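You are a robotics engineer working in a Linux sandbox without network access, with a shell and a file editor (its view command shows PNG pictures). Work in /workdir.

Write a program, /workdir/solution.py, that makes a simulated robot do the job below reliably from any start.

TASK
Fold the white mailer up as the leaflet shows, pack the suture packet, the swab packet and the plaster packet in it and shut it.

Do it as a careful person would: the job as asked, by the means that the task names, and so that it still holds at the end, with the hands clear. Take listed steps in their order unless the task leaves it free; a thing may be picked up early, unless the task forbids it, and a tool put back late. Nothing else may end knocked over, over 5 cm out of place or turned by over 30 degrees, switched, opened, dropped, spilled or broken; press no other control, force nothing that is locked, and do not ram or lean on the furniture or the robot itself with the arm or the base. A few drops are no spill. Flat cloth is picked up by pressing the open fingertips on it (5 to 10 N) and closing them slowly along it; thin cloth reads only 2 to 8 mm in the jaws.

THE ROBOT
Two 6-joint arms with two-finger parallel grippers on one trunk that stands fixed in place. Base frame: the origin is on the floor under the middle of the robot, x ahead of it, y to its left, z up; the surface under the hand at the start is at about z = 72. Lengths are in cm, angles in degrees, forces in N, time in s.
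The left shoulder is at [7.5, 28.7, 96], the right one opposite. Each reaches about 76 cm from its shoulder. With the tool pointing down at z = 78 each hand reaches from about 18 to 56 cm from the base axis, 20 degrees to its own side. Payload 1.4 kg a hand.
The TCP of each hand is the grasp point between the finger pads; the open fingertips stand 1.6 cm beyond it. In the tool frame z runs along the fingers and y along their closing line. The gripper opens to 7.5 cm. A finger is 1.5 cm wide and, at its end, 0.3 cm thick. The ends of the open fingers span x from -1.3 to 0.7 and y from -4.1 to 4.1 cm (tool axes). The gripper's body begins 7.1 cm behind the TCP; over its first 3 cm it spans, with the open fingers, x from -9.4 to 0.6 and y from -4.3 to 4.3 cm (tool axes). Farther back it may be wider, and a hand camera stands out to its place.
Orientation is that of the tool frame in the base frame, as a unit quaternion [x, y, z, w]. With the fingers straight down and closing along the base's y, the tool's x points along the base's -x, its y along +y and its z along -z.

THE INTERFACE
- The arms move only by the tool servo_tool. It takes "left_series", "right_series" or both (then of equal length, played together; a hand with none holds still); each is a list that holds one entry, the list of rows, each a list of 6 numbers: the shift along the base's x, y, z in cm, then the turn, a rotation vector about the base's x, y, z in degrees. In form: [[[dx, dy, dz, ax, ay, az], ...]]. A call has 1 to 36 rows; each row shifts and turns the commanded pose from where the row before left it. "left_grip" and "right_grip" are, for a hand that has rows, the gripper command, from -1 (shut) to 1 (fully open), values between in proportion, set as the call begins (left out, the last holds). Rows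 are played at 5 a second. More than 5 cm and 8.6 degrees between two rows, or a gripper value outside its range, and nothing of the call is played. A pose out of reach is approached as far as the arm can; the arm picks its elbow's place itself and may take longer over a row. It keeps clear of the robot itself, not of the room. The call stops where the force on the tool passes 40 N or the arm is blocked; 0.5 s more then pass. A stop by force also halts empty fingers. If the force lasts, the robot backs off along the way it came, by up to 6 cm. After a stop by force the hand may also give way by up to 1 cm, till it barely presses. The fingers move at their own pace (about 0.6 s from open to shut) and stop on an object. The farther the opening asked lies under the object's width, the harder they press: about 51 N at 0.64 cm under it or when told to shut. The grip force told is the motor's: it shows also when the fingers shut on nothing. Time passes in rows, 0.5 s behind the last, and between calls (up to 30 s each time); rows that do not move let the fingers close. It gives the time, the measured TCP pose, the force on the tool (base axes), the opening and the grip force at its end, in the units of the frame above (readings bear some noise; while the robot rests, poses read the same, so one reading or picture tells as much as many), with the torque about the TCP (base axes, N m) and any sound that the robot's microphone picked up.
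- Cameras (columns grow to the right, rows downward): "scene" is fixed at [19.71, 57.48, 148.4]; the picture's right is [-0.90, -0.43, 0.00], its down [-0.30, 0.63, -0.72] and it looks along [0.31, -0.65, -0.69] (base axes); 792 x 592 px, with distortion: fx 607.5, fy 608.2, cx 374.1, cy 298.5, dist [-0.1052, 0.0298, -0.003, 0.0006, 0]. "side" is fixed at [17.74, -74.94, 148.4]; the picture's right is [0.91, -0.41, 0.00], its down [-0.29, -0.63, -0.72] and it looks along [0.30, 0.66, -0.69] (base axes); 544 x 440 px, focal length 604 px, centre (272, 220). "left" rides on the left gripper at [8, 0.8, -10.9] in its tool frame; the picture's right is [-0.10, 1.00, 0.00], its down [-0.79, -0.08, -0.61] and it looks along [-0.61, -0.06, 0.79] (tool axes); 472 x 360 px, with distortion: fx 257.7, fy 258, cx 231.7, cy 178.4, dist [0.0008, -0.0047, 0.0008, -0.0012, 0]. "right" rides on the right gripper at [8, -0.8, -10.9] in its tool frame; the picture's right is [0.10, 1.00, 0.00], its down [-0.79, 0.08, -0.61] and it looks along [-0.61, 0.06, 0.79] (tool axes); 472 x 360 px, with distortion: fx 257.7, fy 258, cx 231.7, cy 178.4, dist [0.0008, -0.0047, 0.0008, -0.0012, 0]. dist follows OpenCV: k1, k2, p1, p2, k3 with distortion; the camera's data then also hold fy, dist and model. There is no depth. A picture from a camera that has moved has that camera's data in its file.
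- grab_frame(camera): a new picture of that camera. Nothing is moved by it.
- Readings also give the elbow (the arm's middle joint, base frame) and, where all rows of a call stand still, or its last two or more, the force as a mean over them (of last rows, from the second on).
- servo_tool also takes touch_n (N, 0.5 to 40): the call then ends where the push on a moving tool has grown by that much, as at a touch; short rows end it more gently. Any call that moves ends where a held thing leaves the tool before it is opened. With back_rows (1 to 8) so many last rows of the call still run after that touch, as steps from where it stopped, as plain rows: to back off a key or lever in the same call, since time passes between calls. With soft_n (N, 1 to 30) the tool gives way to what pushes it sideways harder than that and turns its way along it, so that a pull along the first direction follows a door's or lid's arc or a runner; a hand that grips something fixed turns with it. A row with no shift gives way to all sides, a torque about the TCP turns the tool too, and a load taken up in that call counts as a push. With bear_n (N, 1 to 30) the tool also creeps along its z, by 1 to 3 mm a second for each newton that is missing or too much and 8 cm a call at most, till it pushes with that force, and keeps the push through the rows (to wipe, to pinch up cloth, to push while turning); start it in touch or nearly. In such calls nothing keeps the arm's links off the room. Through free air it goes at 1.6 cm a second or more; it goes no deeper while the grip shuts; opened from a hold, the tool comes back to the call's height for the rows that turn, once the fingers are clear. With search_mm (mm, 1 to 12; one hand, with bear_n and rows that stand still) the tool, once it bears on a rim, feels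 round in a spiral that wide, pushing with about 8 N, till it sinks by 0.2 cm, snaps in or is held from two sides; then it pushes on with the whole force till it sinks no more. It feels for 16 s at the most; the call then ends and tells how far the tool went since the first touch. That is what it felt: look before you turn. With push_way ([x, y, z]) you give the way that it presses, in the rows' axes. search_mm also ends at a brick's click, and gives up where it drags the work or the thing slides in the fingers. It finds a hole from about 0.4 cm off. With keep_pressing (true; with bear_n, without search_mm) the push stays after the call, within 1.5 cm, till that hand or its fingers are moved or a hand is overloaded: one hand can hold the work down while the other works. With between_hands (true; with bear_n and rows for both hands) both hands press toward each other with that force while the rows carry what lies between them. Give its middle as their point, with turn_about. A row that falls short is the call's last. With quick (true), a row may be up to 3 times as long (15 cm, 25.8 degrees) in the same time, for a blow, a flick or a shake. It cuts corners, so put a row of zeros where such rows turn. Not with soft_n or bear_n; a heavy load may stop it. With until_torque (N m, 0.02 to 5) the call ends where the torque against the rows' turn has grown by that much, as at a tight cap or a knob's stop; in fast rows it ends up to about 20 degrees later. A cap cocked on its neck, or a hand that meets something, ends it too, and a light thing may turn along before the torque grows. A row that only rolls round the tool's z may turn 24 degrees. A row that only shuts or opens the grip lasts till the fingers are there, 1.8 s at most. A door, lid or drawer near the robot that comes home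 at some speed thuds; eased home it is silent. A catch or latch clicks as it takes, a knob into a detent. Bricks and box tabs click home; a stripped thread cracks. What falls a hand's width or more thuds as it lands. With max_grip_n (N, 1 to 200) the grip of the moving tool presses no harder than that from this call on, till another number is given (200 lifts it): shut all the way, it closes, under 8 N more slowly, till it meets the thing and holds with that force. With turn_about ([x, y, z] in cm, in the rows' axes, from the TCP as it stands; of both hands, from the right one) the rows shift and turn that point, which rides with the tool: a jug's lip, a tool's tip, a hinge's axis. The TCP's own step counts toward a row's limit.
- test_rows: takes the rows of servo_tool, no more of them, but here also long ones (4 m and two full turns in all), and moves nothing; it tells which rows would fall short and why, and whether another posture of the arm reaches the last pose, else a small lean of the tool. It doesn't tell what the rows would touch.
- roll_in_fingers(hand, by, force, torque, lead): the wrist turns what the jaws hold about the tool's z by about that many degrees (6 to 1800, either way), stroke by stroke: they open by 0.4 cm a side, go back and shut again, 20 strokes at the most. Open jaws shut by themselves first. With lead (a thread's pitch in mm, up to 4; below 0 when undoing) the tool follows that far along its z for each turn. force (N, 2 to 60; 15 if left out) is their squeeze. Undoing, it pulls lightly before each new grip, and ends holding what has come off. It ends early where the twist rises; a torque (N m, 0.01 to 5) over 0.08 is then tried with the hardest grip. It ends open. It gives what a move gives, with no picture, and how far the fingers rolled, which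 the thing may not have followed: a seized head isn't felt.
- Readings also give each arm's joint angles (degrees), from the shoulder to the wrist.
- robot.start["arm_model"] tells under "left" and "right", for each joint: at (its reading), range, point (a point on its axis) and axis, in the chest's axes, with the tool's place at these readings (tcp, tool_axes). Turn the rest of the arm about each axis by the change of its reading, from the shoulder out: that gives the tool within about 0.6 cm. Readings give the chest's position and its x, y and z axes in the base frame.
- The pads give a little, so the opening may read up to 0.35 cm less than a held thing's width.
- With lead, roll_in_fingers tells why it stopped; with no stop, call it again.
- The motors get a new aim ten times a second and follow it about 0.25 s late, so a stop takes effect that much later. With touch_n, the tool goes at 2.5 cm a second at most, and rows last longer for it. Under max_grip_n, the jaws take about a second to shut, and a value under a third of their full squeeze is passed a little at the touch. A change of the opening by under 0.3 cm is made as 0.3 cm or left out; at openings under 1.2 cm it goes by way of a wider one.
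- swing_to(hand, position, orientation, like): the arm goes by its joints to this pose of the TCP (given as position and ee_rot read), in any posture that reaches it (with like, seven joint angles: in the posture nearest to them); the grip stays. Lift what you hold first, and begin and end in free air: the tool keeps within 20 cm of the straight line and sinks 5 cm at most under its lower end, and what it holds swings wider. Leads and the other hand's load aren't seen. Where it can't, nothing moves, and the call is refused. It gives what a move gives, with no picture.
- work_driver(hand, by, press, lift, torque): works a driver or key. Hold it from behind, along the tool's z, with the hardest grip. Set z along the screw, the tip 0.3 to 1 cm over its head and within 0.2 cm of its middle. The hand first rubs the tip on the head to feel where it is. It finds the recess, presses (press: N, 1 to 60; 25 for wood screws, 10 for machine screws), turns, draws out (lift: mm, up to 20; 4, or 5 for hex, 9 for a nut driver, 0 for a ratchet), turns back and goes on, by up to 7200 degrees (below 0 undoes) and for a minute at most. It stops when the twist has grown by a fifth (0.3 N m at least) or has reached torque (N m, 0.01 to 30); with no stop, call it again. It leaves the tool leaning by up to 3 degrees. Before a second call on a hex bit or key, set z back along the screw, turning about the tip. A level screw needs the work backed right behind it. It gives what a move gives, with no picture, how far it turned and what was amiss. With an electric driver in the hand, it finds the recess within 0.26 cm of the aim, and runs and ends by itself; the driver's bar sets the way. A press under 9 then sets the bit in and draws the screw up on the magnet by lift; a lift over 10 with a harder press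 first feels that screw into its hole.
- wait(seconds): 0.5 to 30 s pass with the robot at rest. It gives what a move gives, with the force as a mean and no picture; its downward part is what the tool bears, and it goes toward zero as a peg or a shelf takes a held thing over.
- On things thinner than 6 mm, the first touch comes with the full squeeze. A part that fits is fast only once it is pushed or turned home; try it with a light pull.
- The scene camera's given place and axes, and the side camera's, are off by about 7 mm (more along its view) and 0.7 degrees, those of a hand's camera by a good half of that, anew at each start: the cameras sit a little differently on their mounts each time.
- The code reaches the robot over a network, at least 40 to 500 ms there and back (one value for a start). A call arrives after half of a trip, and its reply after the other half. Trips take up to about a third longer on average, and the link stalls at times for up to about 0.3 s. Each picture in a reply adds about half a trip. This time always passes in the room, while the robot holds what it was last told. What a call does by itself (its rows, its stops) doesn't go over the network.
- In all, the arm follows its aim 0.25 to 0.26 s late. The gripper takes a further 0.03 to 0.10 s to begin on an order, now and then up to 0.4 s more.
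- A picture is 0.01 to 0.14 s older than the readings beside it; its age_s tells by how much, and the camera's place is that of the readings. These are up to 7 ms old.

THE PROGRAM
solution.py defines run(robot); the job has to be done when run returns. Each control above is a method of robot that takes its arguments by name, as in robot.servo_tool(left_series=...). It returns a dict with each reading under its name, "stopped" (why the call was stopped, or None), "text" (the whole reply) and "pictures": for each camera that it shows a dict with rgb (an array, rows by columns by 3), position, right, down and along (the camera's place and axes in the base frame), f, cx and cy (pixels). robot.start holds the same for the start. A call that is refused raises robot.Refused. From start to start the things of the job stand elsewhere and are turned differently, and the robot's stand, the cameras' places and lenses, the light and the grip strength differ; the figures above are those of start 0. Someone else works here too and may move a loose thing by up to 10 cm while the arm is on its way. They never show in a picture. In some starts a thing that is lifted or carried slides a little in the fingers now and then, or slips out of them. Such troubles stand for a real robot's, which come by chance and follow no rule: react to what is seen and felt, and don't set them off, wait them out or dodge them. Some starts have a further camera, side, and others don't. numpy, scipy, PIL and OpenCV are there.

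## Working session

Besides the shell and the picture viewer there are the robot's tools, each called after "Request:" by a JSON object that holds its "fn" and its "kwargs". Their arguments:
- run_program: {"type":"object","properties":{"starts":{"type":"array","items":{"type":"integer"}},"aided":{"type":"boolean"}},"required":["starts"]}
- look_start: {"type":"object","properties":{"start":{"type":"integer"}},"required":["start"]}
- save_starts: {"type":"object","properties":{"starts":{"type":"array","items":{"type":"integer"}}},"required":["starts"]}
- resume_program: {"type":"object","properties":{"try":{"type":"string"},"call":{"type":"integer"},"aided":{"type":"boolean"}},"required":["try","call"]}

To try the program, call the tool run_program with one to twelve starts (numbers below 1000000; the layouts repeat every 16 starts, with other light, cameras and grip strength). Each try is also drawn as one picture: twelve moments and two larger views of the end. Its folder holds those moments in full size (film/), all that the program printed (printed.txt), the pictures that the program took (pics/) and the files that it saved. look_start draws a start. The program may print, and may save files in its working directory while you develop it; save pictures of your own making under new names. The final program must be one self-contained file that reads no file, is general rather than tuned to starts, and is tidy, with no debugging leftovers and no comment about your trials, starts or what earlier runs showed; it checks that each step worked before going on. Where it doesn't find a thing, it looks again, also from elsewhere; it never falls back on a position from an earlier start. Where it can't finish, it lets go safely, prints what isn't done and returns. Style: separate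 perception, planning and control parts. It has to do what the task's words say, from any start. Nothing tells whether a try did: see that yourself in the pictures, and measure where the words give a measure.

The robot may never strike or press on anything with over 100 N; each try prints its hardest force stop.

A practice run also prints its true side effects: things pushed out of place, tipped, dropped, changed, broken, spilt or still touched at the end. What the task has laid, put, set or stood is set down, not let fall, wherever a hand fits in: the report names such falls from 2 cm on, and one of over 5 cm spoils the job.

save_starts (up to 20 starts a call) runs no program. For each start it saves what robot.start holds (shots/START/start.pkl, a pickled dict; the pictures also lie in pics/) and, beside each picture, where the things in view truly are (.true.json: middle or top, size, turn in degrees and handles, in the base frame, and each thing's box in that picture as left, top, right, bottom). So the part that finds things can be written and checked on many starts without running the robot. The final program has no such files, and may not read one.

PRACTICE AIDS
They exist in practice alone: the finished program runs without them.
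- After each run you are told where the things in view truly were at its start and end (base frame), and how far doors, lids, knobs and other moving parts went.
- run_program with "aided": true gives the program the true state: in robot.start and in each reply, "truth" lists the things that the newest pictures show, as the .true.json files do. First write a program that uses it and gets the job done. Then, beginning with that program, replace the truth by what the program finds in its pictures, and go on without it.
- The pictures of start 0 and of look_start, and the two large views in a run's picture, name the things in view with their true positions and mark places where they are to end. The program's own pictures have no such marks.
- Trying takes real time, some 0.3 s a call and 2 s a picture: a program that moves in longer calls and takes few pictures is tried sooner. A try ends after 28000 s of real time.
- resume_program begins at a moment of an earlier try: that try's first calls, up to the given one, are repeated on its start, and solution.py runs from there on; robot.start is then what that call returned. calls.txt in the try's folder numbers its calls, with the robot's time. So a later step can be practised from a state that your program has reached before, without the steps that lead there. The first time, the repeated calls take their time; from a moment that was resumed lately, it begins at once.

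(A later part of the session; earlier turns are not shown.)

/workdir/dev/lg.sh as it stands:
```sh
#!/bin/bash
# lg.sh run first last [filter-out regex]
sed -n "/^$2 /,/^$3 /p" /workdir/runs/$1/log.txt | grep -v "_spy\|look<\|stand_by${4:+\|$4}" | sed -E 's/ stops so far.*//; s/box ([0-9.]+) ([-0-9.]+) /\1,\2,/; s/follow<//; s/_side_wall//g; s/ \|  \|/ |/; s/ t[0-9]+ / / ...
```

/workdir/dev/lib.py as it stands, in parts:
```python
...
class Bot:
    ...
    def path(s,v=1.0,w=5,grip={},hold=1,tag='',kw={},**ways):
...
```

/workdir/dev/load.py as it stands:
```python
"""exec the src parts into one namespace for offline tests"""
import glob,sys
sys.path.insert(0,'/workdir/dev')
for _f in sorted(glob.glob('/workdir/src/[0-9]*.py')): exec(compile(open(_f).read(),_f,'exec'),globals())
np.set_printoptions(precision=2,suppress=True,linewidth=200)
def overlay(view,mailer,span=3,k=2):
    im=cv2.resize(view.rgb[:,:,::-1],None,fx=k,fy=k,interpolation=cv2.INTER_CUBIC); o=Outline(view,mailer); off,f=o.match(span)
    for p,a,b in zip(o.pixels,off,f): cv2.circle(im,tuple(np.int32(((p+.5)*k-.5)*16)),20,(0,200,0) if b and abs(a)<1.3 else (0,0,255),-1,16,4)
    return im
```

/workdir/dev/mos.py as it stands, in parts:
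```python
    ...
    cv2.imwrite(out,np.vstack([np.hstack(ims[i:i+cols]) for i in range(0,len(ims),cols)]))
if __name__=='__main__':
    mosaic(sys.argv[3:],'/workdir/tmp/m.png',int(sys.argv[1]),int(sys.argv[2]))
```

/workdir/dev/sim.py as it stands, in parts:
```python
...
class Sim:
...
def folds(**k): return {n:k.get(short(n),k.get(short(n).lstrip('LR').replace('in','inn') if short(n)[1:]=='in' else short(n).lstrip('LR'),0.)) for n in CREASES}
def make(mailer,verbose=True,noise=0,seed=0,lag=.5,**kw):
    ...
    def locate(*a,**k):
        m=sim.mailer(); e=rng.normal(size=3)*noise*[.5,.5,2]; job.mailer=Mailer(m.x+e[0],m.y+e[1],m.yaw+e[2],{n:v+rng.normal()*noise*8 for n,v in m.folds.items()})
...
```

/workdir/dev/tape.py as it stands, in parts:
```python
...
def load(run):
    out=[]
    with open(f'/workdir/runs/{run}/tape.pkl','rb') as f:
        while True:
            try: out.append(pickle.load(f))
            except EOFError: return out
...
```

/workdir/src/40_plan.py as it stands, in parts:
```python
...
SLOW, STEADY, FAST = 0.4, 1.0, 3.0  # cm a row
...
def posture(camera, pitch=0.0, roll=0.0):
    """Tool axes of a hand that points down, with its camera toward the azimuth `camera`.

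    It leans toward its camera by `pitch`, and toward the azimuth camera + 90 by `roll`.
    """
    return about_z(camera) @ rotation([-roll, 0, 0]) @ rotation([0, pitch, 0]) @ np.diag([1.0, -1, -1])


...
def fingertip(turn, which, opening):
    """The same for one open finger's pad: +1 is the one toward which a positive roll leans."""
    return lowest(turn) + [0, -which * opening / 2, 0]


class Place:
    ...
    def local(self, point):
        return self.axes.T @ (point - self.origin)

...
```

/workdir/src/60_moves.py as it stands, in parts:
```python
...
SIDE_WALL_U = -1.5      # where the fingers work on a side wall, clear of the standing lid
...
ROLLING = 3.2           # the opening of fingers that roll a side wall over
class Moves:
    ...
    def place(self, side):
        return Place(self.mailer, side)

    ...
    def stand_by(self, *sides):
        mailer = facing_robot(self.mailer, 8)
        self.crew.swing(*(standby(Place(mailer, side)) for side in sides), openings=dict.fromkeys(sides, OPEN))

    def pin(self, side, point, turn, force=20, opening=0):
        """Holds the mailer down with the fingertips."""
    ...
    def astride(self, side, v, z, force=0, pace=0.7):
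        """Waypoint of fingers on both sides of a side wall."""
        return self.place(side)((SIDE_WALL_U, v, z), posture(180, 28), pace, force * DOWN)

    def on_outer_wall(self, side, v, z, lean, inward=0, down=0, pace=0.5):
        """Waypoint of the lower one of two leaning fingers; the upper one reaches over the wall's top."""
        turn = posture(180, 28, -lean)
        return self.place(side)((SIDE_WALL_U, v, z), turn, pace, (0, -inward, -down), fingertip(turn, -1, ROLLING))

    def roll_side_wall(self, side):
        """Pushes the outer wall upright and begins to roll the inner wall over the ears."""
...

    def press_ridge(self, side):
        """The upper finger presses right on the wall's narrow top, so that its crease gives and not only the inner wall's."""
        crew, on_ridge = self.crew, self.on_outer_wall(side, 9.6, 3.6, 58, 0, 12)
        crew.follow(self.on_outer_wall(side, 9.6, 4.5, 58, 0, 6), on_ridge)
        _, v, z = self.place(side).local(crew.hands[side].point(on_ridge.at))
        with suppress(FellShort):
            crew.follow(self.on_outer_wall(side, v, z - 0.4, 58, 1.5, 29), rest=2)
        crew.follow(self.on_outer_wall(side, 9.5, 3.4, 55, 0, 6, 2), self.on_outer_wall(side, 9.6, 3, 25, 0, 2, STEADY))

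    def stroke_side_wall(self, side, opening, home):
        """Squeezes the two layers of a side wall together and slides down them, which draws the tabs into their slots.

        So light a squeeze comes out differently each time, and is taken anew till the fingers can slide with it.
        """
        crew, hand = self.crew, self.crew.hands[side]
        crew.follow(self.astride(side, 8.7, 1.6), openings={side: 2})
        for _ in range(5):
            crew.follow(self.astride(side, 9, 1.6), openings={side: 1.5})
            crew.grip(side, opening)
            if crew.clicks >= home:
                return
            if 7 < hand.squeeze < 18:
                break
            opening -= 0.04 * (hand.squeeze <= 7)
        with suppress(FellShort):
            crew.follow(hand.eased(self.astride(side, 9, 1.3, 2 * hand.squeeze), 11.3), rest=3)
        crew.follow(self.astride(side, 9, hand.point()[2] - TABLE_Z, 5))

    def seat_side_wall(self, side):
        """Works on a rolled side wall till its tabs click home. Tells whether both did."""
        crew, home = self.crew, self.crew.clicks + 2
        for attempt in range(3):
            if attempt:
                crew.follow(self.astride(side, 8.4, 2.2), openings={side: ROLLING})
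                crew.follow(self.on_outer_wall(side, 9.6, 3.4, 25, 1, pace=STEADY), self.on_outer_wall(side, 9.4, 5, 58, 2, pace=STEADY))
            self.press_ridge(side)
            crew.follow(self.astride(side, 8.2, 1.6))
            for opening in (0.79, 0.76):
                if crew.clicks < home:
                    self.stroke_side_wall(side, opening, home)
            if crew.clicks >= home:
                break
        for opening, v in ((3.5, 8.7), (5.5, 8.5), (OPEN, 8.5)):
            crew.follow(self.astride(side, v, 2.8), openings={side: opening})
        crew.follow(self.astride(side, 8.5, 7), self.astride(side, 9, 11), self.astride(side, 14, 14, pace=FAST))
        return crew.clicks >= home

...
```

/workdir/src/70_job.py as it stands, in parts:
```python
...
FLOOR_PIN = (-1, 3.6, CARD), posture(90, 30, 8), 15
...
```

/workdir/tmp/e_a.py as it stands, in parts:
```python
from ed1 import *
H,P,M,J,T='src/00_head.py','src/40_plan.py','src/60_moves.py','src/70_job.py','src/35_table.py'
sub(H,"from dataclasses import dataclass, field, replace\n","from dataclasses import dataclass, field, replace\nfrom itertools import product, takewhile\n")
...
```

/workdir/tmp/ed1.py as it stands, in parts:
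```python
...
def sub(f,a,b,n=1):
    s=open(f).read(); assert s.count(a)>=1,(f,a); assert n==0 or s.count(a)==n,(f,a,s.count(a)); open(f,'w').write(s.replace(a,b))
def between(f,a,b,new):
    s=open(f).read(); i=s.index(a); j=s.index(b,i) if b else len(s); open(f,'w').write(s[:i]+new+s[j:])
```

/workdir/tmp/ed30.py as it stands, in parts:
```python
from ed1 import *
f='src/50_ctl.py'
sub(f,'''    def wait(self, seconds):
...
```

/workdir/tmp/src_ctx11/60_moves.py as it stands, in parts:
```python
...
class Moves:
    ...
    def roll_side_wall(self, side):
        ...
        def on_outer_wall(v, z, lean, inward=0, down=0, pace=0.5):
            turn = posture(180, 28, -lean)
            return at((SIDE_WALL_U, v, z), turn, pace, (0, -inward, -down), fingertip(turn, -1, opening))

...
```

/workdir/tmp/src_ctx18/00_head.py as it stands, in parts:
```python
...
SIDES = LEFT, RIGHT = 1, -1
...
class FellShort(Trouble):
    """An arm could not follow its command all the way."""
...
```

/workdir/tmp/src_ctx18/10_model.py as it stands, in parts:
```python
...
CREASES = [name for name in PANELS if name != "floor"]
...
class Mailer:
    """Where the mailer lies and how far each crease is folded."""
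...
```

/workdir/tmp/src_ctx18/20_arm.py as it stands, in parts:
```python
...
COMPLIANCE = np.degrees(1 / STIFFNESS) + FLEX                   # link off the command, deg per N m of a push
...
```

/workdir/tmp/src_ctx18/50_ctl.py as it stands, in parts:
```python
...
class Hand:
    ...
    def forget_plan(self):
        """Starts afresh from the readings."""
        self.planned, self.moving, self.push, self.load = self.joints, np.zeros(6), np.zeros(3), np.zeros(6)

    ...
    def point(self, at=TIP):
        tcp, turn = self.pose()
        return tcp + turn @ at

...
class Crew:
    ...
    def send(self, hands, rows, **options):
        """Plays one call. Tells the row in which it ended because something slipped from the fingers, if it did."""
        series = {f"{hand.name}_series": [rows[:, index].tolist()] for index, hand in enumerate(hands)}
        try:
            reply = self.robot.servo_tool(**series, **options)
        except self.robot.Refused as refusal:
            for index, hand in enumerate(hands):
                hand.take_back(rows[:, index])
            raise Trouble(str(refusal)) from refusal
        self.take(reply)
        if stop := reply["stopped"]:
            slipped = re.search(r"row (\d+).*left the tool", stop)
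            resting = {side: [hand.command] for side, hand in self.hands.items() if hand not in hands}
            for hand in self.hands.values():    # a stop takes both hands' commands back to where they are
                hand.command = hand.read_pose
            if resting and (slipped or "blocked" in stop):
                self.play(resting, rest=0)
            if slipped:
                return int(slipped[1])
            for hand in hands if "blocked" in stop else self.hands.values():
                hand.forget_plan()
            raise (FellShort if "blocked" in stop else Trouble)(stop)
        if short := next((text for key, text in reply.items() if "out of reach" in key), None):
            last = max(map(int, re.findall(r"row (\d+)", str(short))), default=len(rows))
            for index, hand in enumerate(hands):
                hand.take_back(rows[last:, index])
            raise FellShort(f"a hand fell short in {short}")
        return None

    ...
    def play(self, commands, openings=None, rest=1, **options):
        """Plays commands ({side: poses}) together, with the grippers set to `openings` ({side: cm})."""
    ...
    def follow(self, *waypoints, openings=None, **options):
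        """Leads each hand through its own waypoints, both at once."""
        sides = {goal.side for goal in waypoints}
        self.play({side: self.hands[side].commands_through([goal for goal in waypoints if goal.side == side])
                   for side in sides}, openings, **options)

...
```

```bash
cd /workdir && sed -n '1,125p' dev/sim.py | cut -c1-330
```

```text
"""Own MuJoCo stand-in of robot + mailer, for designing moves. Sim(start, mailer) acts as `robot`."""
import mujoco, pickle, copy
from load import *
import geo
from scipy.spatial.transform import Rotation as Rot
ST=pickle.load(open('/workdir/shots/10/start.pkl','rb'))
def f(v): return ' '.join(f'{x:.5f}' for x in np.ravel(v))
def short(n): return n.replace('white mailer ','').replace('right ','R').replace('left ','L').replace(' wall','').replace('wall ','').replace('front ear','fe').replace('back ear','be').replace('lid wing','wing').replace(' flap','').replace('outer','out').replace('inner','in')
def clen(n): return {'front':18.2,'back':18.2,'lid':16.7,'tuck':15.8,'fe':5.5,'be':5.5,'out':10.8,'top':10.3,'in':10.3,'wing':9.5}[short(n).lstrip('LR')]
PACK={'suture':(9.5,4.8),'swab':(7,5.4),'plaster':(8.5,4.2)}
class Sim:
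    class Refused(Exception): pass
    def __init__(s,mailer,q0=None,packets={},mu=1.3,lag=.5,card=.45):
        s.arm={h:Arm(ST,g) for h,g in(('left',1),('right',-1))}; A='';B='';ACT='';EQ=''; s.verts={}
        def mesh(name,v,extra):
            nonlocal A
            A+=f'<mesh name="{name}" vertex="{f(v/100)}"/>'; s.verts[name]=v
            return f'<geom name="{name}" type="mesh" mesh="{name}" {extra}/>'
        for h,a in s.arm.items():
            P=geo.arm_parts(geo.KIN[h],h,a.home,0); on={1:['upper'],2:['fore','elbow'],3:['j4','l4','j5'],4:[],5:['plate','motor','crank','bar','cam']}
            ex=f'contype="2" conaffinity="0" priority="1" mass="0.001" condim="3" friction="{mu}"'
            for i in range(6):
                B+=f'<body name="{h}{i}" gravcomp="1"><inertial pos="{f(a.points[i]/100)}" mass=".05" diaginertia=".001 .001 .001"/><joint name="{h}{i}" pos="{f(a.points[i]/100)}" axis="{f(a.axes[i])}" armature="{STIFFNESS[i]*.002}" damping="{STIFFNESS[i]*.08}" frictionloss="{STIFFNESS[i]*np.radians(FRICTION_LAG[i])*lag}" solref
                for k in on.get(i,[]): B+=mesh(f'{h[0]}.{k}',P[k],ex)
                ACT+=f'<position name="{h}{i}" joint="{h}{i}" kp="{STIFFNESS[i]}"/>'
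            for sg,n in((1,'fa'),(-1,'fb')):
                B+=f'<body name="{h}{n}" gravcomp="1"><inertial pos="{f(a.tcp/100)}" mass=".03" diaginertia="1e-5 1e-5 1e-5"/><joint name="{h}{n}" type="slide" axis="{f(sg*a.tool[:,1])}" range="0 .0375" armature=".3" damping="20"/>'+''.join(mesh(f'{h[0]}.{n}{j}',P[f'{n}{j}'],ex) for j in range(4))+'</body>'
            B+='</body>'*6; ACT+=f'<position name="{h}g" joint="{h}fa" kp="16000" kv="100" forcerange="-100 100"/>'; EQ+=f'<joint joint1="{h}fa" joint2="{h}fb" solref=".004 1" solimp=".99 .999 .001"/>'
        def panel(n):
            p=PANELS[n]; o=p.outline
            x=f'<body name="{short(n)}">'+('<freejoint name="box"/>' if n=='floor' else f'<joint name="{short(n)}" pos="{f([p.crease[0]/100,p.crease[1]/100,.0015])}" axis="{f([*p.axis,0])}" range="-40 172" armature="2e-5" damping="{clen(n)*3e-4}" stiffness=".5" frictionloss=".001" solreffriction=".004 1" solimpfriction=".99 .999
            ex=f'contype="1" conaffinity="3" density="150" friction="{card}" condim="3"'
            if short(n) in('Lin','Rin'): o=o-[0,.08]*np.sign(o)*(np.abs(o)>20)
            if len(o)==4 and 'inner' not in n:
                lo,hi=o.min(0),o.max(0); s.verts[short(n)]=np.array([[*a,z] for a in o for z in(0,.3)])
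                x+=f'<geom name="{short(n)}" type="box" pos="{f([*(lo+hi)/200,.0015])}" size="{f([*(hi-lo)/200,.0015])}" {ex}/>'
            else: x+=mesh(short(n),np.array([[*a,z] for a in o for z in(0,.3)]),ex)
            return x+''.join(panel(c) for c in CREASES if PANELS[c].parent==n)+'</body>'
        B+=panel('floor')
        for n,(x,y,yaw) in packets.items():
            L,W=PACK[n]; s.verts[n]=geo.boxv([-L/2,L/2],[-W/2,W/2],[-.8,.8]); B+=f'<body name="{n}" pos="{x/100} {y/100} .728" euler="0 0 {yaw}"><freejoint/><geom name="{n}" type="box" size="{L/200} {W/200} .008" mass=".015" contype="1" conaffinity="3" friction=".5"/></body>'
        s.m=m=mujoco.MjModel.from_xml_string(f'<mujoco><option timestep=".002" integrator="implicitfast" cone="elliptic" impratio="20"/><default><geom solref=".004 1" solimp=".97 .999 .0005"/></default><asset>{A}</asset><worldbody><geom name="table" type="plane" pos="0 0 .72" size="2 2 .1" contype="1" conaffinity="3" friction=".
        s.d=d=mujoco.MjData(m); adr=lambda n:m.joint(n).qposadr[0]
        s.ja={h:[adr(f'{h}{i}') for i in range(6)] for h in s.arm}; s.ca=np.array([adr(short(n)) for n in CREASES]); s.cj=np.array([m.joint(short(n)).id for n in CREASES]); s.ba=adr('box')
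        s.My=np.array([clen(n)*.007 for n in CREASES]); s.rest=np.array([mailer.folds[n] for n in CREASES],float); s.top=s.rest/.56+10; s.locked=set()
        d.qpos[s.ca]=np.radians(s.rest); d.qpos[s.ba:s.ba+7]=[*mailer.origin/100,cosd(mailer.yaw/2),0,0,sind(mailer.yaw/2)]
        s.q={};s.cmd={};s.g={};s.gt={}
        for h,g in(('left',1),('right',-1)):
            w=parked(g); a=s.arm[h]; s.q[h]=a.solve(w.point,w.turn,np.array(ST[h+'_joint angles'])[JOINTS],TIP,a.limits); s.cmd[h]=a.pose(s.q[h]); s.g[h]=s.gt[h]=7.5
            d.qpos[s.ja[h]]=np.radians(s.q[h]-a.home); d.qpos[adr(h+'fa')]=d.qpos[adr(h+'fb')]=.0375
        for side in(1,-1):
            if mailer.folds[part(side,'wall top')]==90: s.locked.add(side)
        s.n=0; s.film=[]; s.touch={}; s.guard=[]; s.tick(); s.start=dict(ST,**s.reply())
    def mailer(s):
        p=s.d.qpos[s.ba:s.ba+7]; R=Rot.from_quat(p[[4,5,6,3]]).as_matrix(); s.tilt=np.degrees(np.arccos(min(1,R[2,2])))
        return Mailer(p[0]*100,p[1]*100,np.degrees(np.arctan2(R[1,0],R[0,0])),dict(zip(CREASES,np.degrees(s.d.qpos[s.ca]))))
    def tick(s):
        m,d=s.m,s.d; th=np.degrees(d.qpos[s.ca]); s.top=np.maximum(s.top,np.abs(th)); rg=.44*s.top+5.6; s.rest=np.clip(s.rest,th-rg,th+rg)
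        k=s.My*np.interp(s.top,(12,28),(s.unbroken,1))/np.radians(rg); rest=s.rest.copy(); m.dof_frictionloss[m.jnt_dofadr[s.cj]]=s.My*.12
        for side in(1,-1):
            i=[CREASES.index(part(side,n)) for n in('outer wall','wall top','inner wall')]
            if side not in s.locked and abs(th[i[0]]-90)<7 and abs(th[i].sum()-270)<6: s.locked.add(side); s.sound='click'
            if side in s.locked: k[i]=3; rest[i]=90
        m.jnt_stiffness[s.cj]=k; m.qpos_spring[s.ca]=np.radians(rest)
        for h,a in s.arm.items():
            i=m.actuator(h+'0').id; d.ctrl[i:i+6]=np.radians(s.q[h]-a.home); s.g[h]+=np.clip(s.gt[h]-s.g[h],-.2,.2); d.ctrl[i+6]=s.g[h]/200-(.003 if s.g[h]<.01 else 0)
        mujoco.mj_step(m,d,10)
    def note(s):
        m,d=s.m,s.d; F=np.zeros(6); tot={}
        for i,c in enumerate(d.contact):
            a,b=sorted(m.geom(g).name for g in c.geom); 
            if '.' in b: a,b=b,a
            if '.' in a or s.all and 'table' not in(a,b):
                mujoco.mj_contactForce(m,d,i,F); tot[a+'>'+b]=tot.get(a+'>'+b,0)+np.linalg.norm(F[:3])
        for k,v in tot.items():
            if v>.05: s.touch[k]=max(s.touch.get(k,0),v)
        s.film.append((s.n,d.qpos.copy()))
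        if s.watch and len(s.film)%s.every==0:
            M=s.mailer(); t=' '.join(f'{k}:{v:.1f}' for k,v in tot.items() if v>.05 and k[0] in s.who)
            if t: print('    ',s.n,f'{M.x:.1f} {M.yaw:.1f} T{s.tilt:.0f}',' '.join(f'{short(n)}={v:.0f}' for n,v in M.folds.items() if short(n) in s.watch),t)
    unbroken=3; watch=(); every=2; who='l'
    all=False; check=True; avoid=()
    def reply(s,**more):
        r=dict(stopped=None,t=s.d.time,pictures={},**more)
        if getattr(s,'sound',None): r['heard']=s.sound; s.sound=None
        for h,a in s.arm.items():
            q=np.degrees(s.d.qpos[s.ja[h]])+a.home; p,R=a.pose(q)
            r.update({h+'_position':p,h+'_ee_rot':Rot.from_matrix(R).as_quat(),h+'_joint angles':np.insert(q,2,0),h+'_opening':round(s.d.joint(h+'fa').qpos[0]*200,2),h+'_wrist_force':np.zeros(3),h+'_grasp_force':max(0,-s.d.actuator(h+'g').force[0]/2)})
        return r
    def servo_tool(s,max_grip_n=None,**a):
        s.n+=1; s.touch={}; s.guard=[]; H=[h for h in s.arm if h+'_series' in a]; n=len(a[H[0]+'_series'][0]); worst=[(9,),(9,),(9,)]; more={}
        for h in H:
            if h+'_grip' in a: s.gt[h]=(a[h+'_grip']+1)*3.75
            if max_grip_n: s.m.actuator(h+'g').forcerange=np.array([-2,2])*min(max_grip_n,51)
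        for i in range(n):
            q0=dict(s.q); q1=dict(s.q)
            for h in H:
                r=np.array(a[h+'_series'][0][i]); s.cmd[h]=s.cmd[h][0]+r[:3],rotation(r[3:])@s.cmd[h][1]
                q=s.arm[h].solve(*s.cmd[h],s.q[h],np.zeros(3),s.arm[h].limits+[[-2],[2]])
                if q is None: more['out of reach']=1
                else: q1[h]=q
            for t in np.arange(1,11)/10: s.q={h:q0[h]+t*(q1[h]-q0[h]) for h in q0}; s.tick()
            s.note()
            if s.check and (i%3==0 or i==n-1):
                A={h:geo.arm_parts(geo.KIN[h],h,s.q[h],s.g[h]) for h in s.q}
                worst[0]=min(worst[0],geo.nearest(A['left'],A['right'],3),key=lambda x:x[0])
                for h in H: worst[1]=min(worst[1],geo.nearest({k:v for k,v in A[h].items() if k!='upper'},{'beam':geo.BEAM},3),key=lambda x:x[0])
                if s.avoid:
                    B={n:s.verts[n]@s.d.xmat[s.m.geom(n).bodyid[0]].reshape(3,3).T+s.d.xpos[s.m.geom(n).bodyid[0]]*100 for n in s.avoid}
                    for h in H: worst[2]=min(worst[2],geo.nearest({k:v for k,v in A[h].items() if k!='upper'},B,3),key=lambda x:x[0])
        s.guard=[f'GUARD {w[0]:.1f} {w[1]} {w[2]}' for w in worst if w[0]<2.5]
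        for _ in range(25): s.tick()
        s.note(); return s.reply(**more)
    def wait(s,seconds):
        s.n+=1; s.touch={}; s.guard=[]
        for _ in range(int(seconds*50)): s.tick()
        s.note(); return s.reply()
    def picture(s,qpos,eye,at=(0,0,6),f=620,W=400,H=310):
        m=s.m; d=mujoco.MjData(m); d.qpos[:]=qpos; mujoco.mj_kinematics(m,d); parts=[]; c=np.r_[qpos[s.ba:s.ba+2]*100,72]
        for n,v in s.verts.items():
            if n[2:] in('upper','elbow','fore'): continue
            b=m.geom(n).bodyid[0]; col=(200,140,110) if n[:2]=='l.' else (110,180,110) if n[:2]=='r.' else (170,220,255) if n[1:] in('fe','be','wing') else (255,230,200) if n[1:] in('in','top') else (60,60,230) if n in PACK else (250,250,250)
            parts.append((v@d.xmat[b].reshape(3,3).T+d.xpos[b]*100,col))
        return geo.draw(geo.vcam(c+eye,c+at,f,W,H),parts)
    def strip(s,first=0,last=10**9,k=8,eye=(-42,8,34),cols=4,**kw):
```

```bash
cd /workdir && sed -n '20,60p' tmp/w1.py | cut -c1-250
```

```text
def trace(ratio,state,mu=1.0,noise=0,seed=0):
    sim,job=make(Mailer(41.5,0,0,folds(front=88,back=88,fe=80,be=80,Lout=90,Ltop=90,Lin=90,**state)),verbose=False,mu=mu,noise=noise,seed=seed)
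    sim.check=False; sim.My[CREASES.index('right wall top')]*=ratio; sim.top[CREASES.index('right wall top')]=max(30,sim.top[CREASES.index('right wall top')])
    job.stand_by(*SIDES); job.pin(LEFT,*FLOOR_PIN); job.locate(); note=sim.note
    def n2():
        note(); M=sim.mailer(); at=Place(M,RIGHT); a=sim.arm['right']; p,R=a.pose(np.degrees(sim.d.qpos[sim.ja['right']])+a.home); op=sim.d.joint('rightfa').qpos[0]*200
        tips=[at.local(p+R@(fingertip(posture(180,28,-55),w,op)*[1,-1,1]))[1:] for w in(1,-1)]; F=np.zeros(6); tot={}
        for i,c in enumerate(sim.d.contact):
            g=[sim.m.geom(x).name for x in c.geom]
            if any(x.startswith('r.') for x in g):
                mujoco.mj_contactForce(sim.m,sim.d,i,F); k=[x for x in g if 'r.' in x][0][3]+[x for x in g if 'r.' not in x][0]; w=c.frame.reshape(3,3).T@F[:3]*(1 if 'r.' in g[0] else -1); tot[k]=tot.get(k,0)+(at.axes.T@w)[1:]
        if M.folds['right outer wall']>60: print(sim.n,*[f"{M.folds['right '+n]:.0f}" for n in('outer wall','wall top','inner wall')],np.round(tips[0],1),np.round(tips[1],1),*[f'{k}{np.round(v).astype(int)}' for k,v in tot.items() if abs(v).max()>.3]
    sim.note=n2; job.roll_side_wall(RIGHT)
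```

```bash
cd /workdir/tmp && cat > w7.py <<'EOF'
import sys; sys.path.insert(0,'/workdir/dev')
from sim import *
import load
I=[CREASES.index('right '+n) for n in('outer wall','wall top','inner wall')]
def setup(kind,ratio,mu,noise=0,seed=0):
    state,tops={'A':(dict(Rout=32,Rtop=2,Rin=20),(68,30,52)),'B':(dict(Rout=47,Rtop=34,Rin=62),(90,69,116)),'C':(dict(Rout=45,Rtop=22,Rin=70),(90,69,137))}[kind]
    sim,job=make(Mailer(42.5,0,0,folds(front=88,back=88,fe=80,be=80,Lout=90,Ltop=90,Lin=90,**state)),verbose=False,mu=mu,noise=noise,seed=seed)
    load.COMPLIANCE[:]=np.degrees(1/load.STIFFNESS)+load.FLEX
    sim.check=False; sim.My[I[1]]*=ratio; sim.top[I]=tops
    job.stand_by(*SIDES); job.pin(LEFT,*FLOOR_PIN); job.locate(); job.roll_side_wall(RIGHT)
    return sim,job
def show(sim,job,at=None):
    h=job.crew.hands[RIGHT]; p=job.place(RIGHT).local(h.point(fingertip(posture(180,28,-55),-1,h.opening)*[1,-1,1])); F=sum(v for k,v in sim.touch.items() if k[:4]=='r.fa')
    return '%.0f/%.0f/%.0f'%tuple(np.degrees(sim.d.qpos[sim.ca[I]]))+f' v{p[1]:.1f} z{p[2]:.1f} N{F:.0f} g{h.squeeze:.0f} |'
def press(sim,job,plan):
    crew=job.crew; side=RIGHT; out=[]
    on_ridge=job.on_outer_wall(side,9.6,3.6,58,0,12)
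    crew.follow(job.on_outer_wall(side,9.6,4.5,58,0,6),on_ridge); out.append(show(sim,job))
    _,v,z=job.place(side).local(crew.hands[side].point(on_ridge.at))
    crew.follow(job.on_outer_wall(side,v,z-.4,58,1.5,29),rest=2); out.append(show(sim,job))
    for lean,op,dv,dz,inward,down in plan:
        turn=posture(180,28,-lean)
        crew.follow(job.place(side)((SIDE_WALL_U,v+dv,z+dz),turn,.5,(0,-inward,-down),fingertip(turn,-1,op)),openings={side:op}); out.append(show(sim,job))
    return out,sim.top[I[1]]
if __name__=='__main__':
    for kind in sys.argv[1]:
        for mu in(1.0,.7):
            sim,job=setup(kind,1.2,mu); out,top=press(sim,job,[(50,2.7,0,-.1,1.5,29),(42,2.2,0,.1,1.5,29),(34,1.8,0,.1,1.5,29)]); print(kind,mu,*out,'max %.0f'%top,flush=True)
EOF
(python3 w7.py A &) ; python3 w7.py BC; sleep 2
```

```text
B 1.0 84/59/72 v9.9 z3.3 N14 g5 | 84/77/51 v9.8 z2.9 N33 g14 | 87/91/44 v9.7 z3.1 N43 g16 | 89/106/56 v9.5 z3.2 N57 g21 | 90/109/57 v9.5 z3.4 N54 g21 | max 110
A 1.0 84/59/69 v9.9 z3.4 N25 g4 | 85/87/39 v9.8 z2.9 N52 g12 | 89/106/43 v9.5 z3.2 N72 g11 | 90/111/47 v9.5 z3.5 N41 g13 | 90/112/51 v9.5 z3.7 N44 g15 | max 113
B 0.7 82/52/79 v9.9 z3.2 N13 g6 | 82/63/67 v9.9 z2.8 N30 g15 | 85/73/62 v9.8 z3.1 N50 g19 | 87/86/55 v9.7 z3.2 N57 g23 | 89/102/55 v9.5 z3.3 N56 g25 | max 102
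A 0.7 84/70/59 v9.9 z3.3 N18 g4 | 85/88/39 v9.7 z2.8 N34 g13 | 87/98/38 v9.6 z3.1 N40 g13 | 89/109/44 v9.5 z3.3 N58 g17 | 90/111/52 v9.5 z3.5 N45 g19 | max 112
C 1.0 84/47/86 v9.9 z3.4 N14 g5 | 83/68/60 v9.8 z2.9 N35 g13 | 86/84/51 v9.7 z3.1 N50 g17 | 88/95/51 v9.6 z3.2 N55 g22 | 89/106/62 v9.5 z3.3 N57 g24 | max 107
C 0.7 82/38/92 v9.9 z3.2 N14 g5 | 81/49/81 v9.9 z2.9 N28 g15 | 84/57/79 v9.8 z3.1 N48 g18 | 85/66/76 v9.7 z3.3 N58 g23 | 87/82/67 v9.6 z3.4 N56 g26 | max 82
```

```bash
cd /workdir && cat > tmp/ed2.py <<'EOF'
from ed1 import *
sub('src/60_moves.py','def on_outer_wall(self, side, v, z, lean, inward=0, down=0, pace=0.5):','def on_outer_wall(self, side, v, z, lean, inward=0, down=0, pace=0.5, opening=ROLLING):')
sub('src/60_moves.py','(0, -inward, -down), fingertip(turn, -1, ROLLING))','(0, -inward, -down), fingertip(turn, -1, opening))')
between('src/60_moves.py','    def press_ridge(','    def stroke_side_wall(','''    def press_ridge(self, side, home):
        """The upper finger presses right on the wall's narrow top, so that its crease gives and not only the inner wall's.

        The hand rights itself as it presses, which makes the inner wall help.
        """
        crew, on_ridge = self.crew, self.on_outer_wall(side, 9.6, 3.6, 58, 0, 12)
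        crew.follow(self.on_outer_wall(side, 9.6, 4.5, 58, 0, 6), on_ridge)
        _, v, z = self.place(side).local(crew.hands[side].point(on_ridge.at))
        for lean, opening, lower, force in ((58, ROLLING, 0.4, 28), (50, 2.7, 0.1, 27), (42, 2.2, -0.1, 26)):
            with suppress(FellShort):
                crew.follow(self.on_outer_wall(side, v, z - lower, lean, 1.5, force, opening=opening), openings={side: opening})
            if crew.clicks >= home:
                break
        crew.follow(self.on_outer_wall(side, 9.5, 3.4, lean - 3, 0, 6, 2, opening))
        crew.follow(self.on_outer_wall(side, 9.6, 3, 25, 0, 2, STEADY), openings={side: ROLLING})

''')
sub('src/60_moves.py','self.press_ridge(side)','self.press_ridge(side, home)')
sub('src/60_moves.py','self.astride(side, 9, 1.3, 2 * hand.squeeze)','self.astride(side, 9, 1.3, min(2 * hand.squeeze, 30))')
between('src/50_ctl.py','            slipped = re.search(','        if short := next(','''            resting = {side: [hand.command] for side, hand in self.hands.items() if hand not in hands and hand.name not in stop}
            for hand in self.hands.values():    # a stop takes both hands' commands back to where they are
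                hand.command = hand.read_pose
            if resting and hands[0].command is not None and restore:
                self.play(resting, rest=0)
            if slipped := re.search(r"row (\\d+).*left the tool", stop):
                return int(slipped[1])
            for side in self.hands.keys() - resting.keys():
                self.hands[side].forget_plan()
            raise FellShort(stop)
''')
sub('src/50_ctl.py','if resting and hands[0].command is not None and restore:','if resting and len(rows) > 1:')
EOF
PYTHONPATH=tmp python3 tmp/ed2.py; sed -n '/def send/,/def take(/p' src/50_ctl.py; n=$(grep "MARK folding the tuck" runs/055_start72/log.txt | head -1 | cut -d' ' -f1); W=150 dev/lg.sh 055_start72 $n 600 'look<'; n=$(grep "MARK folding the tuck" runs/055_start76/log.txt | head -1 | cut -d' ' -f1); W=150 dev/lg.sh 055_start76 $n $((n+22)) 'look<'
```

```text
    def send(self, hands, rows, **options):
        """Plays one call. Tells the row in which it ended because something slipped from the fingers, if it did."""
        series = {f"{hand.name}_series": [rows[:, index].tolist()] for index, hand in enumerate(hands)}
        try:
            reply = self.robot.servo_tool(**series, **options)
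        except self.robot.Refused as refusal:
            for index, hand in enumerate(hands):
                hand.take_back(rows[:, index])
            raise Trouble(str(refusal)) from refusal
        self.take(reply)
        if stop := reply["stopped"]:
            resting = {side: [hand.command] for side, hand in self.hands.items() if hand not in hands and hand.name not in stop}
            for hand in self.hands.values():    # a stop takes both hands' commands back to where they are
                hand.command = hand.read_pose
            if resting and len(rows) > 1:
                self.play(resting, rest=0)
            if slipped := re.search(r"row (\d+).*left the tool", stop):
                return int(slipped[1])
            for side in self.hands.keys() - resting.keys():
                self.hands[side].forget_plan()
            raise FellShort(stop)
        if short := next((text for key, text in reply.items() if "out of reach" in key), None):
            last = max(map(int, re.findall(r"row (\d+)", str(short))), default=len(rows))
            for index, hand in enumerate(hands):
                hand.take_back(rows[last:, index])
            raise FellShort(f"a hand fell short in {short}")
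        return None

    def take(self, reply):
557 SEEN 2v 0.7s 0.86/714 d -0.17 0.07 -0.4 
557 MARK folding the tuck flap
558 swing<pin 44.2,0.4,-0 | r [1. 15.2 11. ] F[0 0 -2] op1.2
559 approach 44.2,0.4,-0 | r [0.6 9.9 7.1] F[3 -1 -2] op1.2
560 pin 44.2,0.6,-0 | Rtop=95 Rin=85 | r [0.7 8.7 6.6] F[5 -6 -20] op1.0 g52
561 swing<hold_lid 44.2,0.6,-0 | l [5.4 15. 20.2] F[6 -4 2] op5.0
562 approach 44.2,0.6,-0 | l [5.3 11.3 20.1] F[7 -3 2] op5.0
563 hold_lid 44.2,0.6,-0 | l [5.2 1.8 16.5] F[-4 1 -1] op5.0
564 grip<hold_lid 44.3,0.8,-0 | l [5.3 1.3 17. ] F[-5 2 -2] op0.2 g52
565 hold_lid 44.4,0.8,-0 | l [5.2 1.3 16.9] F[5 -5 -4] op0.2 g52
566 bend_tuck_flap 66.8,0.8,-1 T65 | lid=17 | l [-14.3 1.4 13.7] F[-1 1 4] op0.2 g52
567 bend_tuck_flap 60.5,0.1,-1 T46 | lid=14 tuck=-4 | l [-10.3 1.8 17.2] F[0 1 1] op0.2 g52
568 bend_tuck_flap 57.3,0.5,-1 T79 | lid=2 tuck=-12 | l [-15.7 1.9 13.4] F[-1 1 -3] op0.2 g52
569 let_go_of_lid 58.1,0.4,-1 T58 | lid=10 tuck=2 | l [-12.5 1.7 16.3] F[0 0 4] op0.2 g52
570 grip<let_go_of_lid 57.8,0.4,-1 T62 | l [-12. 1.6 16.8] F[0 0 3] op4.5
571 let_go_of_lid 53.7,0.4,-26 T64 | l [-16.4 10. 17.5] F[-3 0 3] op4.5
572 swing<let_go_of_lid 51.5,0.4,-35 T113 | lid=15 | l [-18.4 10.3 20.8] F[4 2 1] op4.5
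574 let_go_of 51.5,0.4,-35 T113 | r [-2.3 13.7 1.9] F[1 -2 -14] op2.1
575 let_go_of 51.5,0.4,-35 T113 | r [-2.6 13.3 2.7] F[2 -5 -13] op3.1
576 let_go_of 51.5,0.4,-35 T113 | r [-2.8 13. 3.4] F[5 -5 -10] op4.1
577 let_go_of 51.5,0.4,-35 T113 | r [2.4 18.9 6.7] F[1 1 2] op4.2
581 swing<look_from 51.5,0.4,-35 T113 | l [-24.5 9.5 25.2] F[-2 -2 -1] op7.5
583 swing<look_from 51.5,0.4,-35 T113 | r [0.8 26.3 25.2] F[-3 1 -2] op7.5
585 SEEN 4v 31.2s 0.38/1301 d -6.16 -4.23 34.6 lid15-14 WRONG LOST
585 TROUBLE the mailer is not seen clearly
590 swing<look_from 51.5,0.4,-35 T113 | l [-24.5 9.5 25.3] F[-3 -3 -1] op7.5
592 swing<look_from 51.5,0.4,-35 T113 | r [0.8 26. 25.2] F[-2 1 -1] op7.5
594 SEEN 4v 31.8s 0.20/1226 d -6.16 -4.23 34.6 lid15-14 WRONG LOST
594 MARK end
595 swing<<module> 51.5,0.4,-35 T113 | l [-36.4 14.5 24.2] F[-2 -2 -2] op7.5 | r [1.5 39.8 24.2] F[-2 2 -1] op7.5
472 SEEN 2v 0.7s 0.86/706 d -0.11 0.04 -0.1 
472 MARK folding the tuck flap
473 swing<pin 42.9,0.3,-3 | r [1.3 15.2 11.1] F[-1 -1 -3] op1.2
474 approach 42.9,0.3,-3 | r [0.8 9.8 7.3] F[2 -1 -3] op1.2
475 pin 43.1,0.7,-3 | r [0.6 8.5 6.8] F[3 -6 -22] op1.3 g10
476 swing<hold_lid 43.1,0.7,-3 | l [4.9 14.5 19.8] F[6 -2 3] op5.0
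477 approach 43.1,0.7,-3 | l [4.9 11. 20.2] F[7 -2 4] op5.0
478 hold_lid 43.1,0.7,-3 | l [5.2 1.7 18.3] F[6 -4 1] op5.0
479 grip<hold_lid 43.1,0.7,-3 | l [5.1 1.7 18.2] F[5 -3 0] op0.2 g52
480 hold_lid 43.1,0.7,-3 | l [5.1 1.8 18.2] F[-2 -1 -11] op0.2 g52
481 bend_tuck_flap 43.1,0.8,-3 | back=85 lid=-20 tuck=114 | l [8.6 1.7 16. ] F[0 0 0] op0.2 g52
482 bend_tuck_flap 43.1,0.8,-3 | back=88 lid=-8 tuck=67 | l [6.1 1.8 17.5] F[1 -2 1] op0.2 g52
483 bend_tuck_flap 43.1,0.8,-3 | back=91 lid=32 tuck=41 | l [-2. 2. 15.7] F[1 -1 -8] op0.2 g52
484 let_go_of_lid 43.1,0.7,-3 | lid=12 tuck=60 | l [1.5 2.1 17.1] F[1 -1 0] op0.2 g52
485 grip<let_go_of_lid 43.1,0.7,-3 | l [1.5 1.8 17. ] F[1 0 3] op4.5
486 let_go_of_lid 43.1,0.8,-3 | l [-0.8 15.4 17.5] F[-2 2 4] op4.5
487 swing<let_go_of_lid 43.1,0.8,-3 | l [-2.2 18.6 20.6] F[5 -1 1] op4.5
489 let_go_of 43.1,0.4,-3 | Rin=97 | r [0.6 8.1 6.3] F[2 -3 -12] op2.3 g15
490 let_go_of 43.1,0.1,-4 | r [0.6 7.9 6.1] F[1 1 -4] op3.2 g2
491 let_go_of 43.1,0.1,-4 | r [0.8 7.9 6.3] F[1 2 -2] op4.2
492 let_go_of 43.2,-0.0,-3 | r [0.6 14.8 11.8] F[0 1 2] op4.2
```

```bash
cd /workdir && for s in 64 70 72 73 75 76 77 78 79; do echo "$s: $(grep -E 'follow<hold_lid|approach' runs/055_start$s/log.txt | grep -B1 'follow<hold_lid' | grep -v '^--' | sed -E 's/.*\| ([lr]) \[ *([-0-9.]+) +([-0-9.]+) +([-0-9.]+) *\] F\[ *([-0-9]+) .* op([0-9.]+).*/\1\2,\4F\5/' | tr '\n' ' ')"; done; cat src/20_arm.py
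```

```text
64: r5.7,20.1F5 r5.5,18.6F2 r5.5,18.6F3 l5.4,20.2F7 l5.6,18.2F6 l5.7,18.2F4 l4.9,20.1F7 l5.4,18.3F5 l5.7,18.4F5 
70: r5.7,20.2F5 r6.,18.1F5 r5.9,18.1F-1 l5.7,20.2F7 l5.7,19.F1 l5.8,18.2F5 l5.5,20.2F6 l5.6,18.3F4 l5.6,18.3F5 
72: r5.5,20.1F6 r5.7,18.3F2 r5.2,18.4F-3 r5.4,20.2F6 r5.4,18.1F4 r5.,17.8F2 r5.2,20.F6 r5.3,18.2F6 r5.6,18.4F6 l5.3,20.3F7 l5.8,18.3F-3 l5.6,17.7F2 l5.3,20.1F7 l5.2,16.5F-4 l5.2,16.9F5 
73: r5.7,20.2F6 r6.1,18.2F5 r6.2,18.3F-1 l5.8,20.2F6 l7.,18.F6 l4.4,17.2F-1 l5.,20.1F6 l5.1,18.2F6 l5.,18.1F0 l5.,20.2F7 l5.4,18.3F6 l5.6,18.3F0 r1.5,17.9F0 r3.2,17.4F2 r3.1,17.F1 
75: r5.7,20.2F6 r6.,18.2F5 r5.3,17.2F-4 l5.1,20.2F7 l5.5,18.4F3 l5.7,18.2F3 l5.1,20.2F6 l5.4,18.3F4 l5.7,18.F-2 
76: r5.6,20.2F6 r5.7,18.1F7 r5.9,18.1F2 l5.3,20.1F6 l4.9,18.1F5 l5.2,18.F3 l4.9,20.2F7 l5.2,18.3F6 l5.1,18.2F-2 
77: r5.7,20.1F6 r5.8,18.3F3 r5.9,18.2F-2 l5.6,20.1F7 l5.8,18.2F7 l5.8,18.2F-1 l5.4,20.1F7 l5.9,18.3F0 l5.9,18.3F2 
78: r5.6,20.3F6 r6.,18.2F6 r6.2,18.2F-3 l5.1,20.2F7 l6.,18.2F3 l5.7,16.7F-1 l5.1,20.2F6 l5.4,18.4F3 l5.4,18.1F4 
79: r5.9,20.2F6 r5.8,18.6F3 r5.7,18.5F5 l5.7,20.3F7 l5.8,18.F5 l6.1,18.2F3 l5.6,20.1F7 l5.9,18.2F0 l6.1,18.2F-4 
# ======================================================================================
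# The arms: kinematics, and how the true pose differs from the one that is read
# ======================================================================================

JOINTS = [0, 1, 3, 4, 5, 6]                                     # of the seven that are listed
STIFFNESS = np.array([75, 80, 72, 13, 11, 9.0])                 # N m per rad
FRICTION_LAG = np.array([0.35, 1.16, 0.85, 0.77, 0.68, 0.7])    # reading behind the command
BACKLASH = np.array([0.17, 0.08, 0.03, 0.04, 0.11, 0.09])       # link behind the reading
SAG = np.array([0, 0.02, 0, 0.3, 1.3, 0.4])                     # reading off the command, deg per N m
FLEX = np.array([0, 0.04, -0.03, 0.5, 1.15, 0])                 # link off the reading, deg per N m
COMPLIANCE = np.degrees(1 / STIFFNESS) + FLEX                   # link off the command, deg per N m of a push
# Spread of what calibration finds: joint zeros, camera mount (shift, turn), arm foot (shift, turn).
CALIBRATION_SPREAD = np.repeat([0.8, 2.5, 0.3, 0.35, 1.2, 0.8], 3)
# Sections of a finger, from its end up: z, least and greatest x, and thickness, in the tool frame.
FINGER = ((1.6, -0.85, 0.25, 0.24), (0, -2.2, 0.3, 0.6), (-2.7, -4.5, 0.45, 1.5), (-5.2, -9.2, 0.6, 2.35),
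          (-7.1, -9.4, 0.6, 2.35))
HAND_CORNERS = np.array([(x, y, z) for x, y, z in ((9, 1.5, -10), (9.5, 1.5, -13), (-9.4, 6, -6), (0.6, 6, -6))
                         for y in (-y, y)])
BEAM_CORNER = 16, 87    # x and z of its upper front edge


def hand_shapes(opening):
    """Convex pieces of the fingers and the gripper's body, in the tool frame."""
    pieces = [[(x, way * (opening / 2 + y), z) for z, *xs, thickness in pair for x in xs for y in (0, thickness)]
              for way in (1, -1) for pair in zip(FINGER, FINGER[1:])]
    return np.array([*pieces, [(x, y, z) for x in (-9.4, 0.6) for y in (-4.3, 4.3) for z in (-7.1, -10)]])


class Arm:
    def __init__(self, start, side):
        model = start["arm_model"][SIDE_NAME[side]]
        chest, axes = np.array(start["chest position"]), np.array(start["chest axes"])
        self.home = np.array(model["at"])[JOINTS]
        self.limits = np.array(model["range"], float)[JOINTS].T
        self.limits[0, 2] = 20      # the elbow stays short of where the arm is stretched
        self.points = np.array(model["point"])[JOINTS] @ axes + chest
        self.axes = unit(np.array(model["axis"])[JOINTS] @ axes)
        self.tcp = np.array(model["tcp"]) @ axes + chest
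        self.tool = Rotation.from_matrix((np.array(model["tool_axes"]) @ axes).T).as_matrix()
        self.errors = np.zeros(len(CALIBRATION_SPREAD))

    def chain(self, q):
        """TCP, tool axes, and a point and the direction of each joint's axis."""
        turn, shift, points, axes = np.eye(3), np.zeros(3), [], []
        for point, axis, angle in zip(self.points, self.axes, q - self.home):
            points.append(turn @ point + shift)
            axes.append(turn @ axis)
            turn = turn @ rotation(axis * angle)
            shift = points[-1] - turn @ point
        return turn @ self.tcp + shift, turn @ self.tool, np.array(points), np.array(axes)

    def pose(self, q):
        return self.chain(q)[:2]

    def solve(self, point, turn, q, at, limits):
        """Joint angles near q that bring the hand's point `at` to a pose; None if it is out of reach.

        Where a joint is at the end of its range, the hand may lean a little off the wanted turn.
        """
        low, high = limits + [[2], [-2]]
        for lever in (15, 1.5):
            for _ in range(25):
                tcp, tool, points, axes = self.chain(q)
                reached, twist = tcp + tool @ at, rotvec_of(turn @ tool.T)
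                error = np.r_[point - reached, lever * np.radians(twist)]
                if np.linalg.norm(error) < 0.01:
                    return q
                jacobian = np.vstack([np.cross(axes, reached - points).T, lever * axes.T])
                for _ in range(2):
                    step = np.degrees(jacobian.T @ np.linalg.solve(jacobian @ jacobian.T + 0.3 * np.eye(6), error))
                    jacobian[:, (q <= low) & (step < 0) | (q >= high) & (step > 0)] = 0
                q = np.clip(q + step * min(1, 25 / (np.abs(step).max() + 1e-9)), low, high)
                if np.abs(step).max() < 0.003:
                    break
        return q if np.linalg.norm(point - reached) < 0.2 and np.linalg.norm(twist) < 12 else None

    def torques(self, q, point, force):
        """What each joint bears when a force acts on the hand at a point."""
        _, _, points, axes = self.chain(q)
        return np.cross(axes, point - points) @ force / 100

    def weight_torques(self, q):
        tcp, tool, points, axes = self.chain(q)
        masses = ((1, 1.0, (points[1] + points[2]) / 2), (2, 1.1, (points[2] + points[3]) / 2),
                  (3, 0.5, 0.8 * points[3] + 0.2 * tcp), (5, 0.8, tcp + tool @ [-3, 0, -12]))
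        return sum(np.cross(axes, middle - points)[:, 2] * (np.arange(6) <= link) * -0.0981 * mass
                   for link, mass, middle in masses)

    def joint_errors(self, q, moving):
        return self.errors[:6] + FLEX * self.weight_torques(q) - BACKLASH * moving

    def true_pose(self, q, moving):
        """Where the TCP truly is at these readings; `moving` tells each joint's last direction."""
        tcp, tool = self.pose(q + self.joint_errors(q, moving))
        foot, tilt = self.points[0], rotation(self.errors[15:])
        return foot + self.errors[12:15] + tilt @ (tcp - foot), tilt @ tool

    def readings_for(self, point, turn, q, at):
        """Readings near q at which the hand's point `at` truly has this pose, backlash aside."""
        foot, tilt = self.points[0], rotation(self.errors[15:])
        errors = self.joint_errors(q, 0)
        found = self.solve(foot + tilt.T @ (point - foot - self.errors[12:15]), tilt.T @ turn, q + errors, at,
                           self.limits + errors)
        return None if found is None else found - errors

    def shortfall(self, goal, spare=1.2):
        """By how much the hand has to lean off a waypoint to get there with some reach to spare; inf if it can't."""
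        point = goal.point + spare * unit(goal.point - self.points[1])
        q = self.solve(point, goal.turn, self.home, goal.at, self.limits + [[4], [-4]])
        return np.inf if q is None or self.near_trunk(q) else np.linalg.norm(rotvec_of(goal.turn @ self.pose(q)[1].T))

    def has_room_to_press(self, goal):
        """A hard push takes the command well beyond the hand, both outward and toward the trunk."""
        nearer = replace(goal, point=goal.point - [2.5, 0, 0])
        return self.shortfall(goal, 3.5) < self.shortfall(goal) + 1 and np.isfinite(self.shortfall(nearer))

    def reaches(self, *waypoints, slack=1):
        return all(self.shortfall(goal) < slack for goal in waypoints)

    def near_trunk(self, q):
        """How far the hand is too near to the beam that carries the arms."""
        tcp, tool = self.pose(q)
        x, _, z = (tcp + HAND_CORNERS @ tool.T).T
        return max(np.minimum(BEAM_CORNER[0] - x, BEAM_CORNER[1] - z).max() + 3, 0)

    def clear_of_trunk(self, q):
        tcp, tool = self.pose(q)
        found = self.solve(tcp + [self.near_trunk(q), 0, 0], tool, q, np.zeros(3), self.limits)
        return q if found is None else found

    def true_camera(self, view):
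        """Place and axes (rows) of the hand's camera when it took this view."""
        tcp, tool = view.read_pose
        true_tcp, true_tool = self.true_pose(view.joints, view.moving)
        offset = tool.T @ (view.read_position - tcp) + self.errors[6:9]
        return true_tcp + true_tool @ offset, view.read_axes @ tool @ (true_tool @ rotation(self.errors[9:12])).T

    def calibrate(self, sightings):
        """Fits the arm's errors to (view, found camera place, found axes, covariance) of several views."""
        for _ in range(4):
            normal, right = np.diag(CALIBRATION_SPREAD ** -2), -self.errors / CALIBRATION_SPREAD ** 2
            misfits = []
            for view, position, axes, covariance in sightings:
                expected, expected_axes = self.true_camera(view)
                misfit = np.r_[position - expected, rotvec_of(axes.T @ expected_axes)]
                _, tool, points, joint_axes = self.chain(view.joints)
                by_joints = np.vstack([np.radians(np.cross(joint_axes, expected - points).T), joint_axes.T])
                by_foot = np.eye(6)
                by_foot[:3, 3:] = -np.radians(cross_matrix(expected - points[0]))
                jacobian = np.hstack([by_joints, np.kron(np.eye(2), tool), by_foot])
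                weight = np.linalg.inv(covariance + 0.1 ** 2 * by_joints @ by_joints.T + 0.03 ** 2 * np.eye(6))
                misfits.append(np.sqrt(misfit @ weight @ misfit / 6))
                if self.errors.any():
                    weight = weight / (1 + (misfits[-1] / 3) ** 2)
                normal += jacobian.T @ weight @ jacobian
                right += jacobian.T @ weight @ misfit
            self.errors = self.errors + np.linalg.solve(normal, right)
        return np.array(misfits)
```

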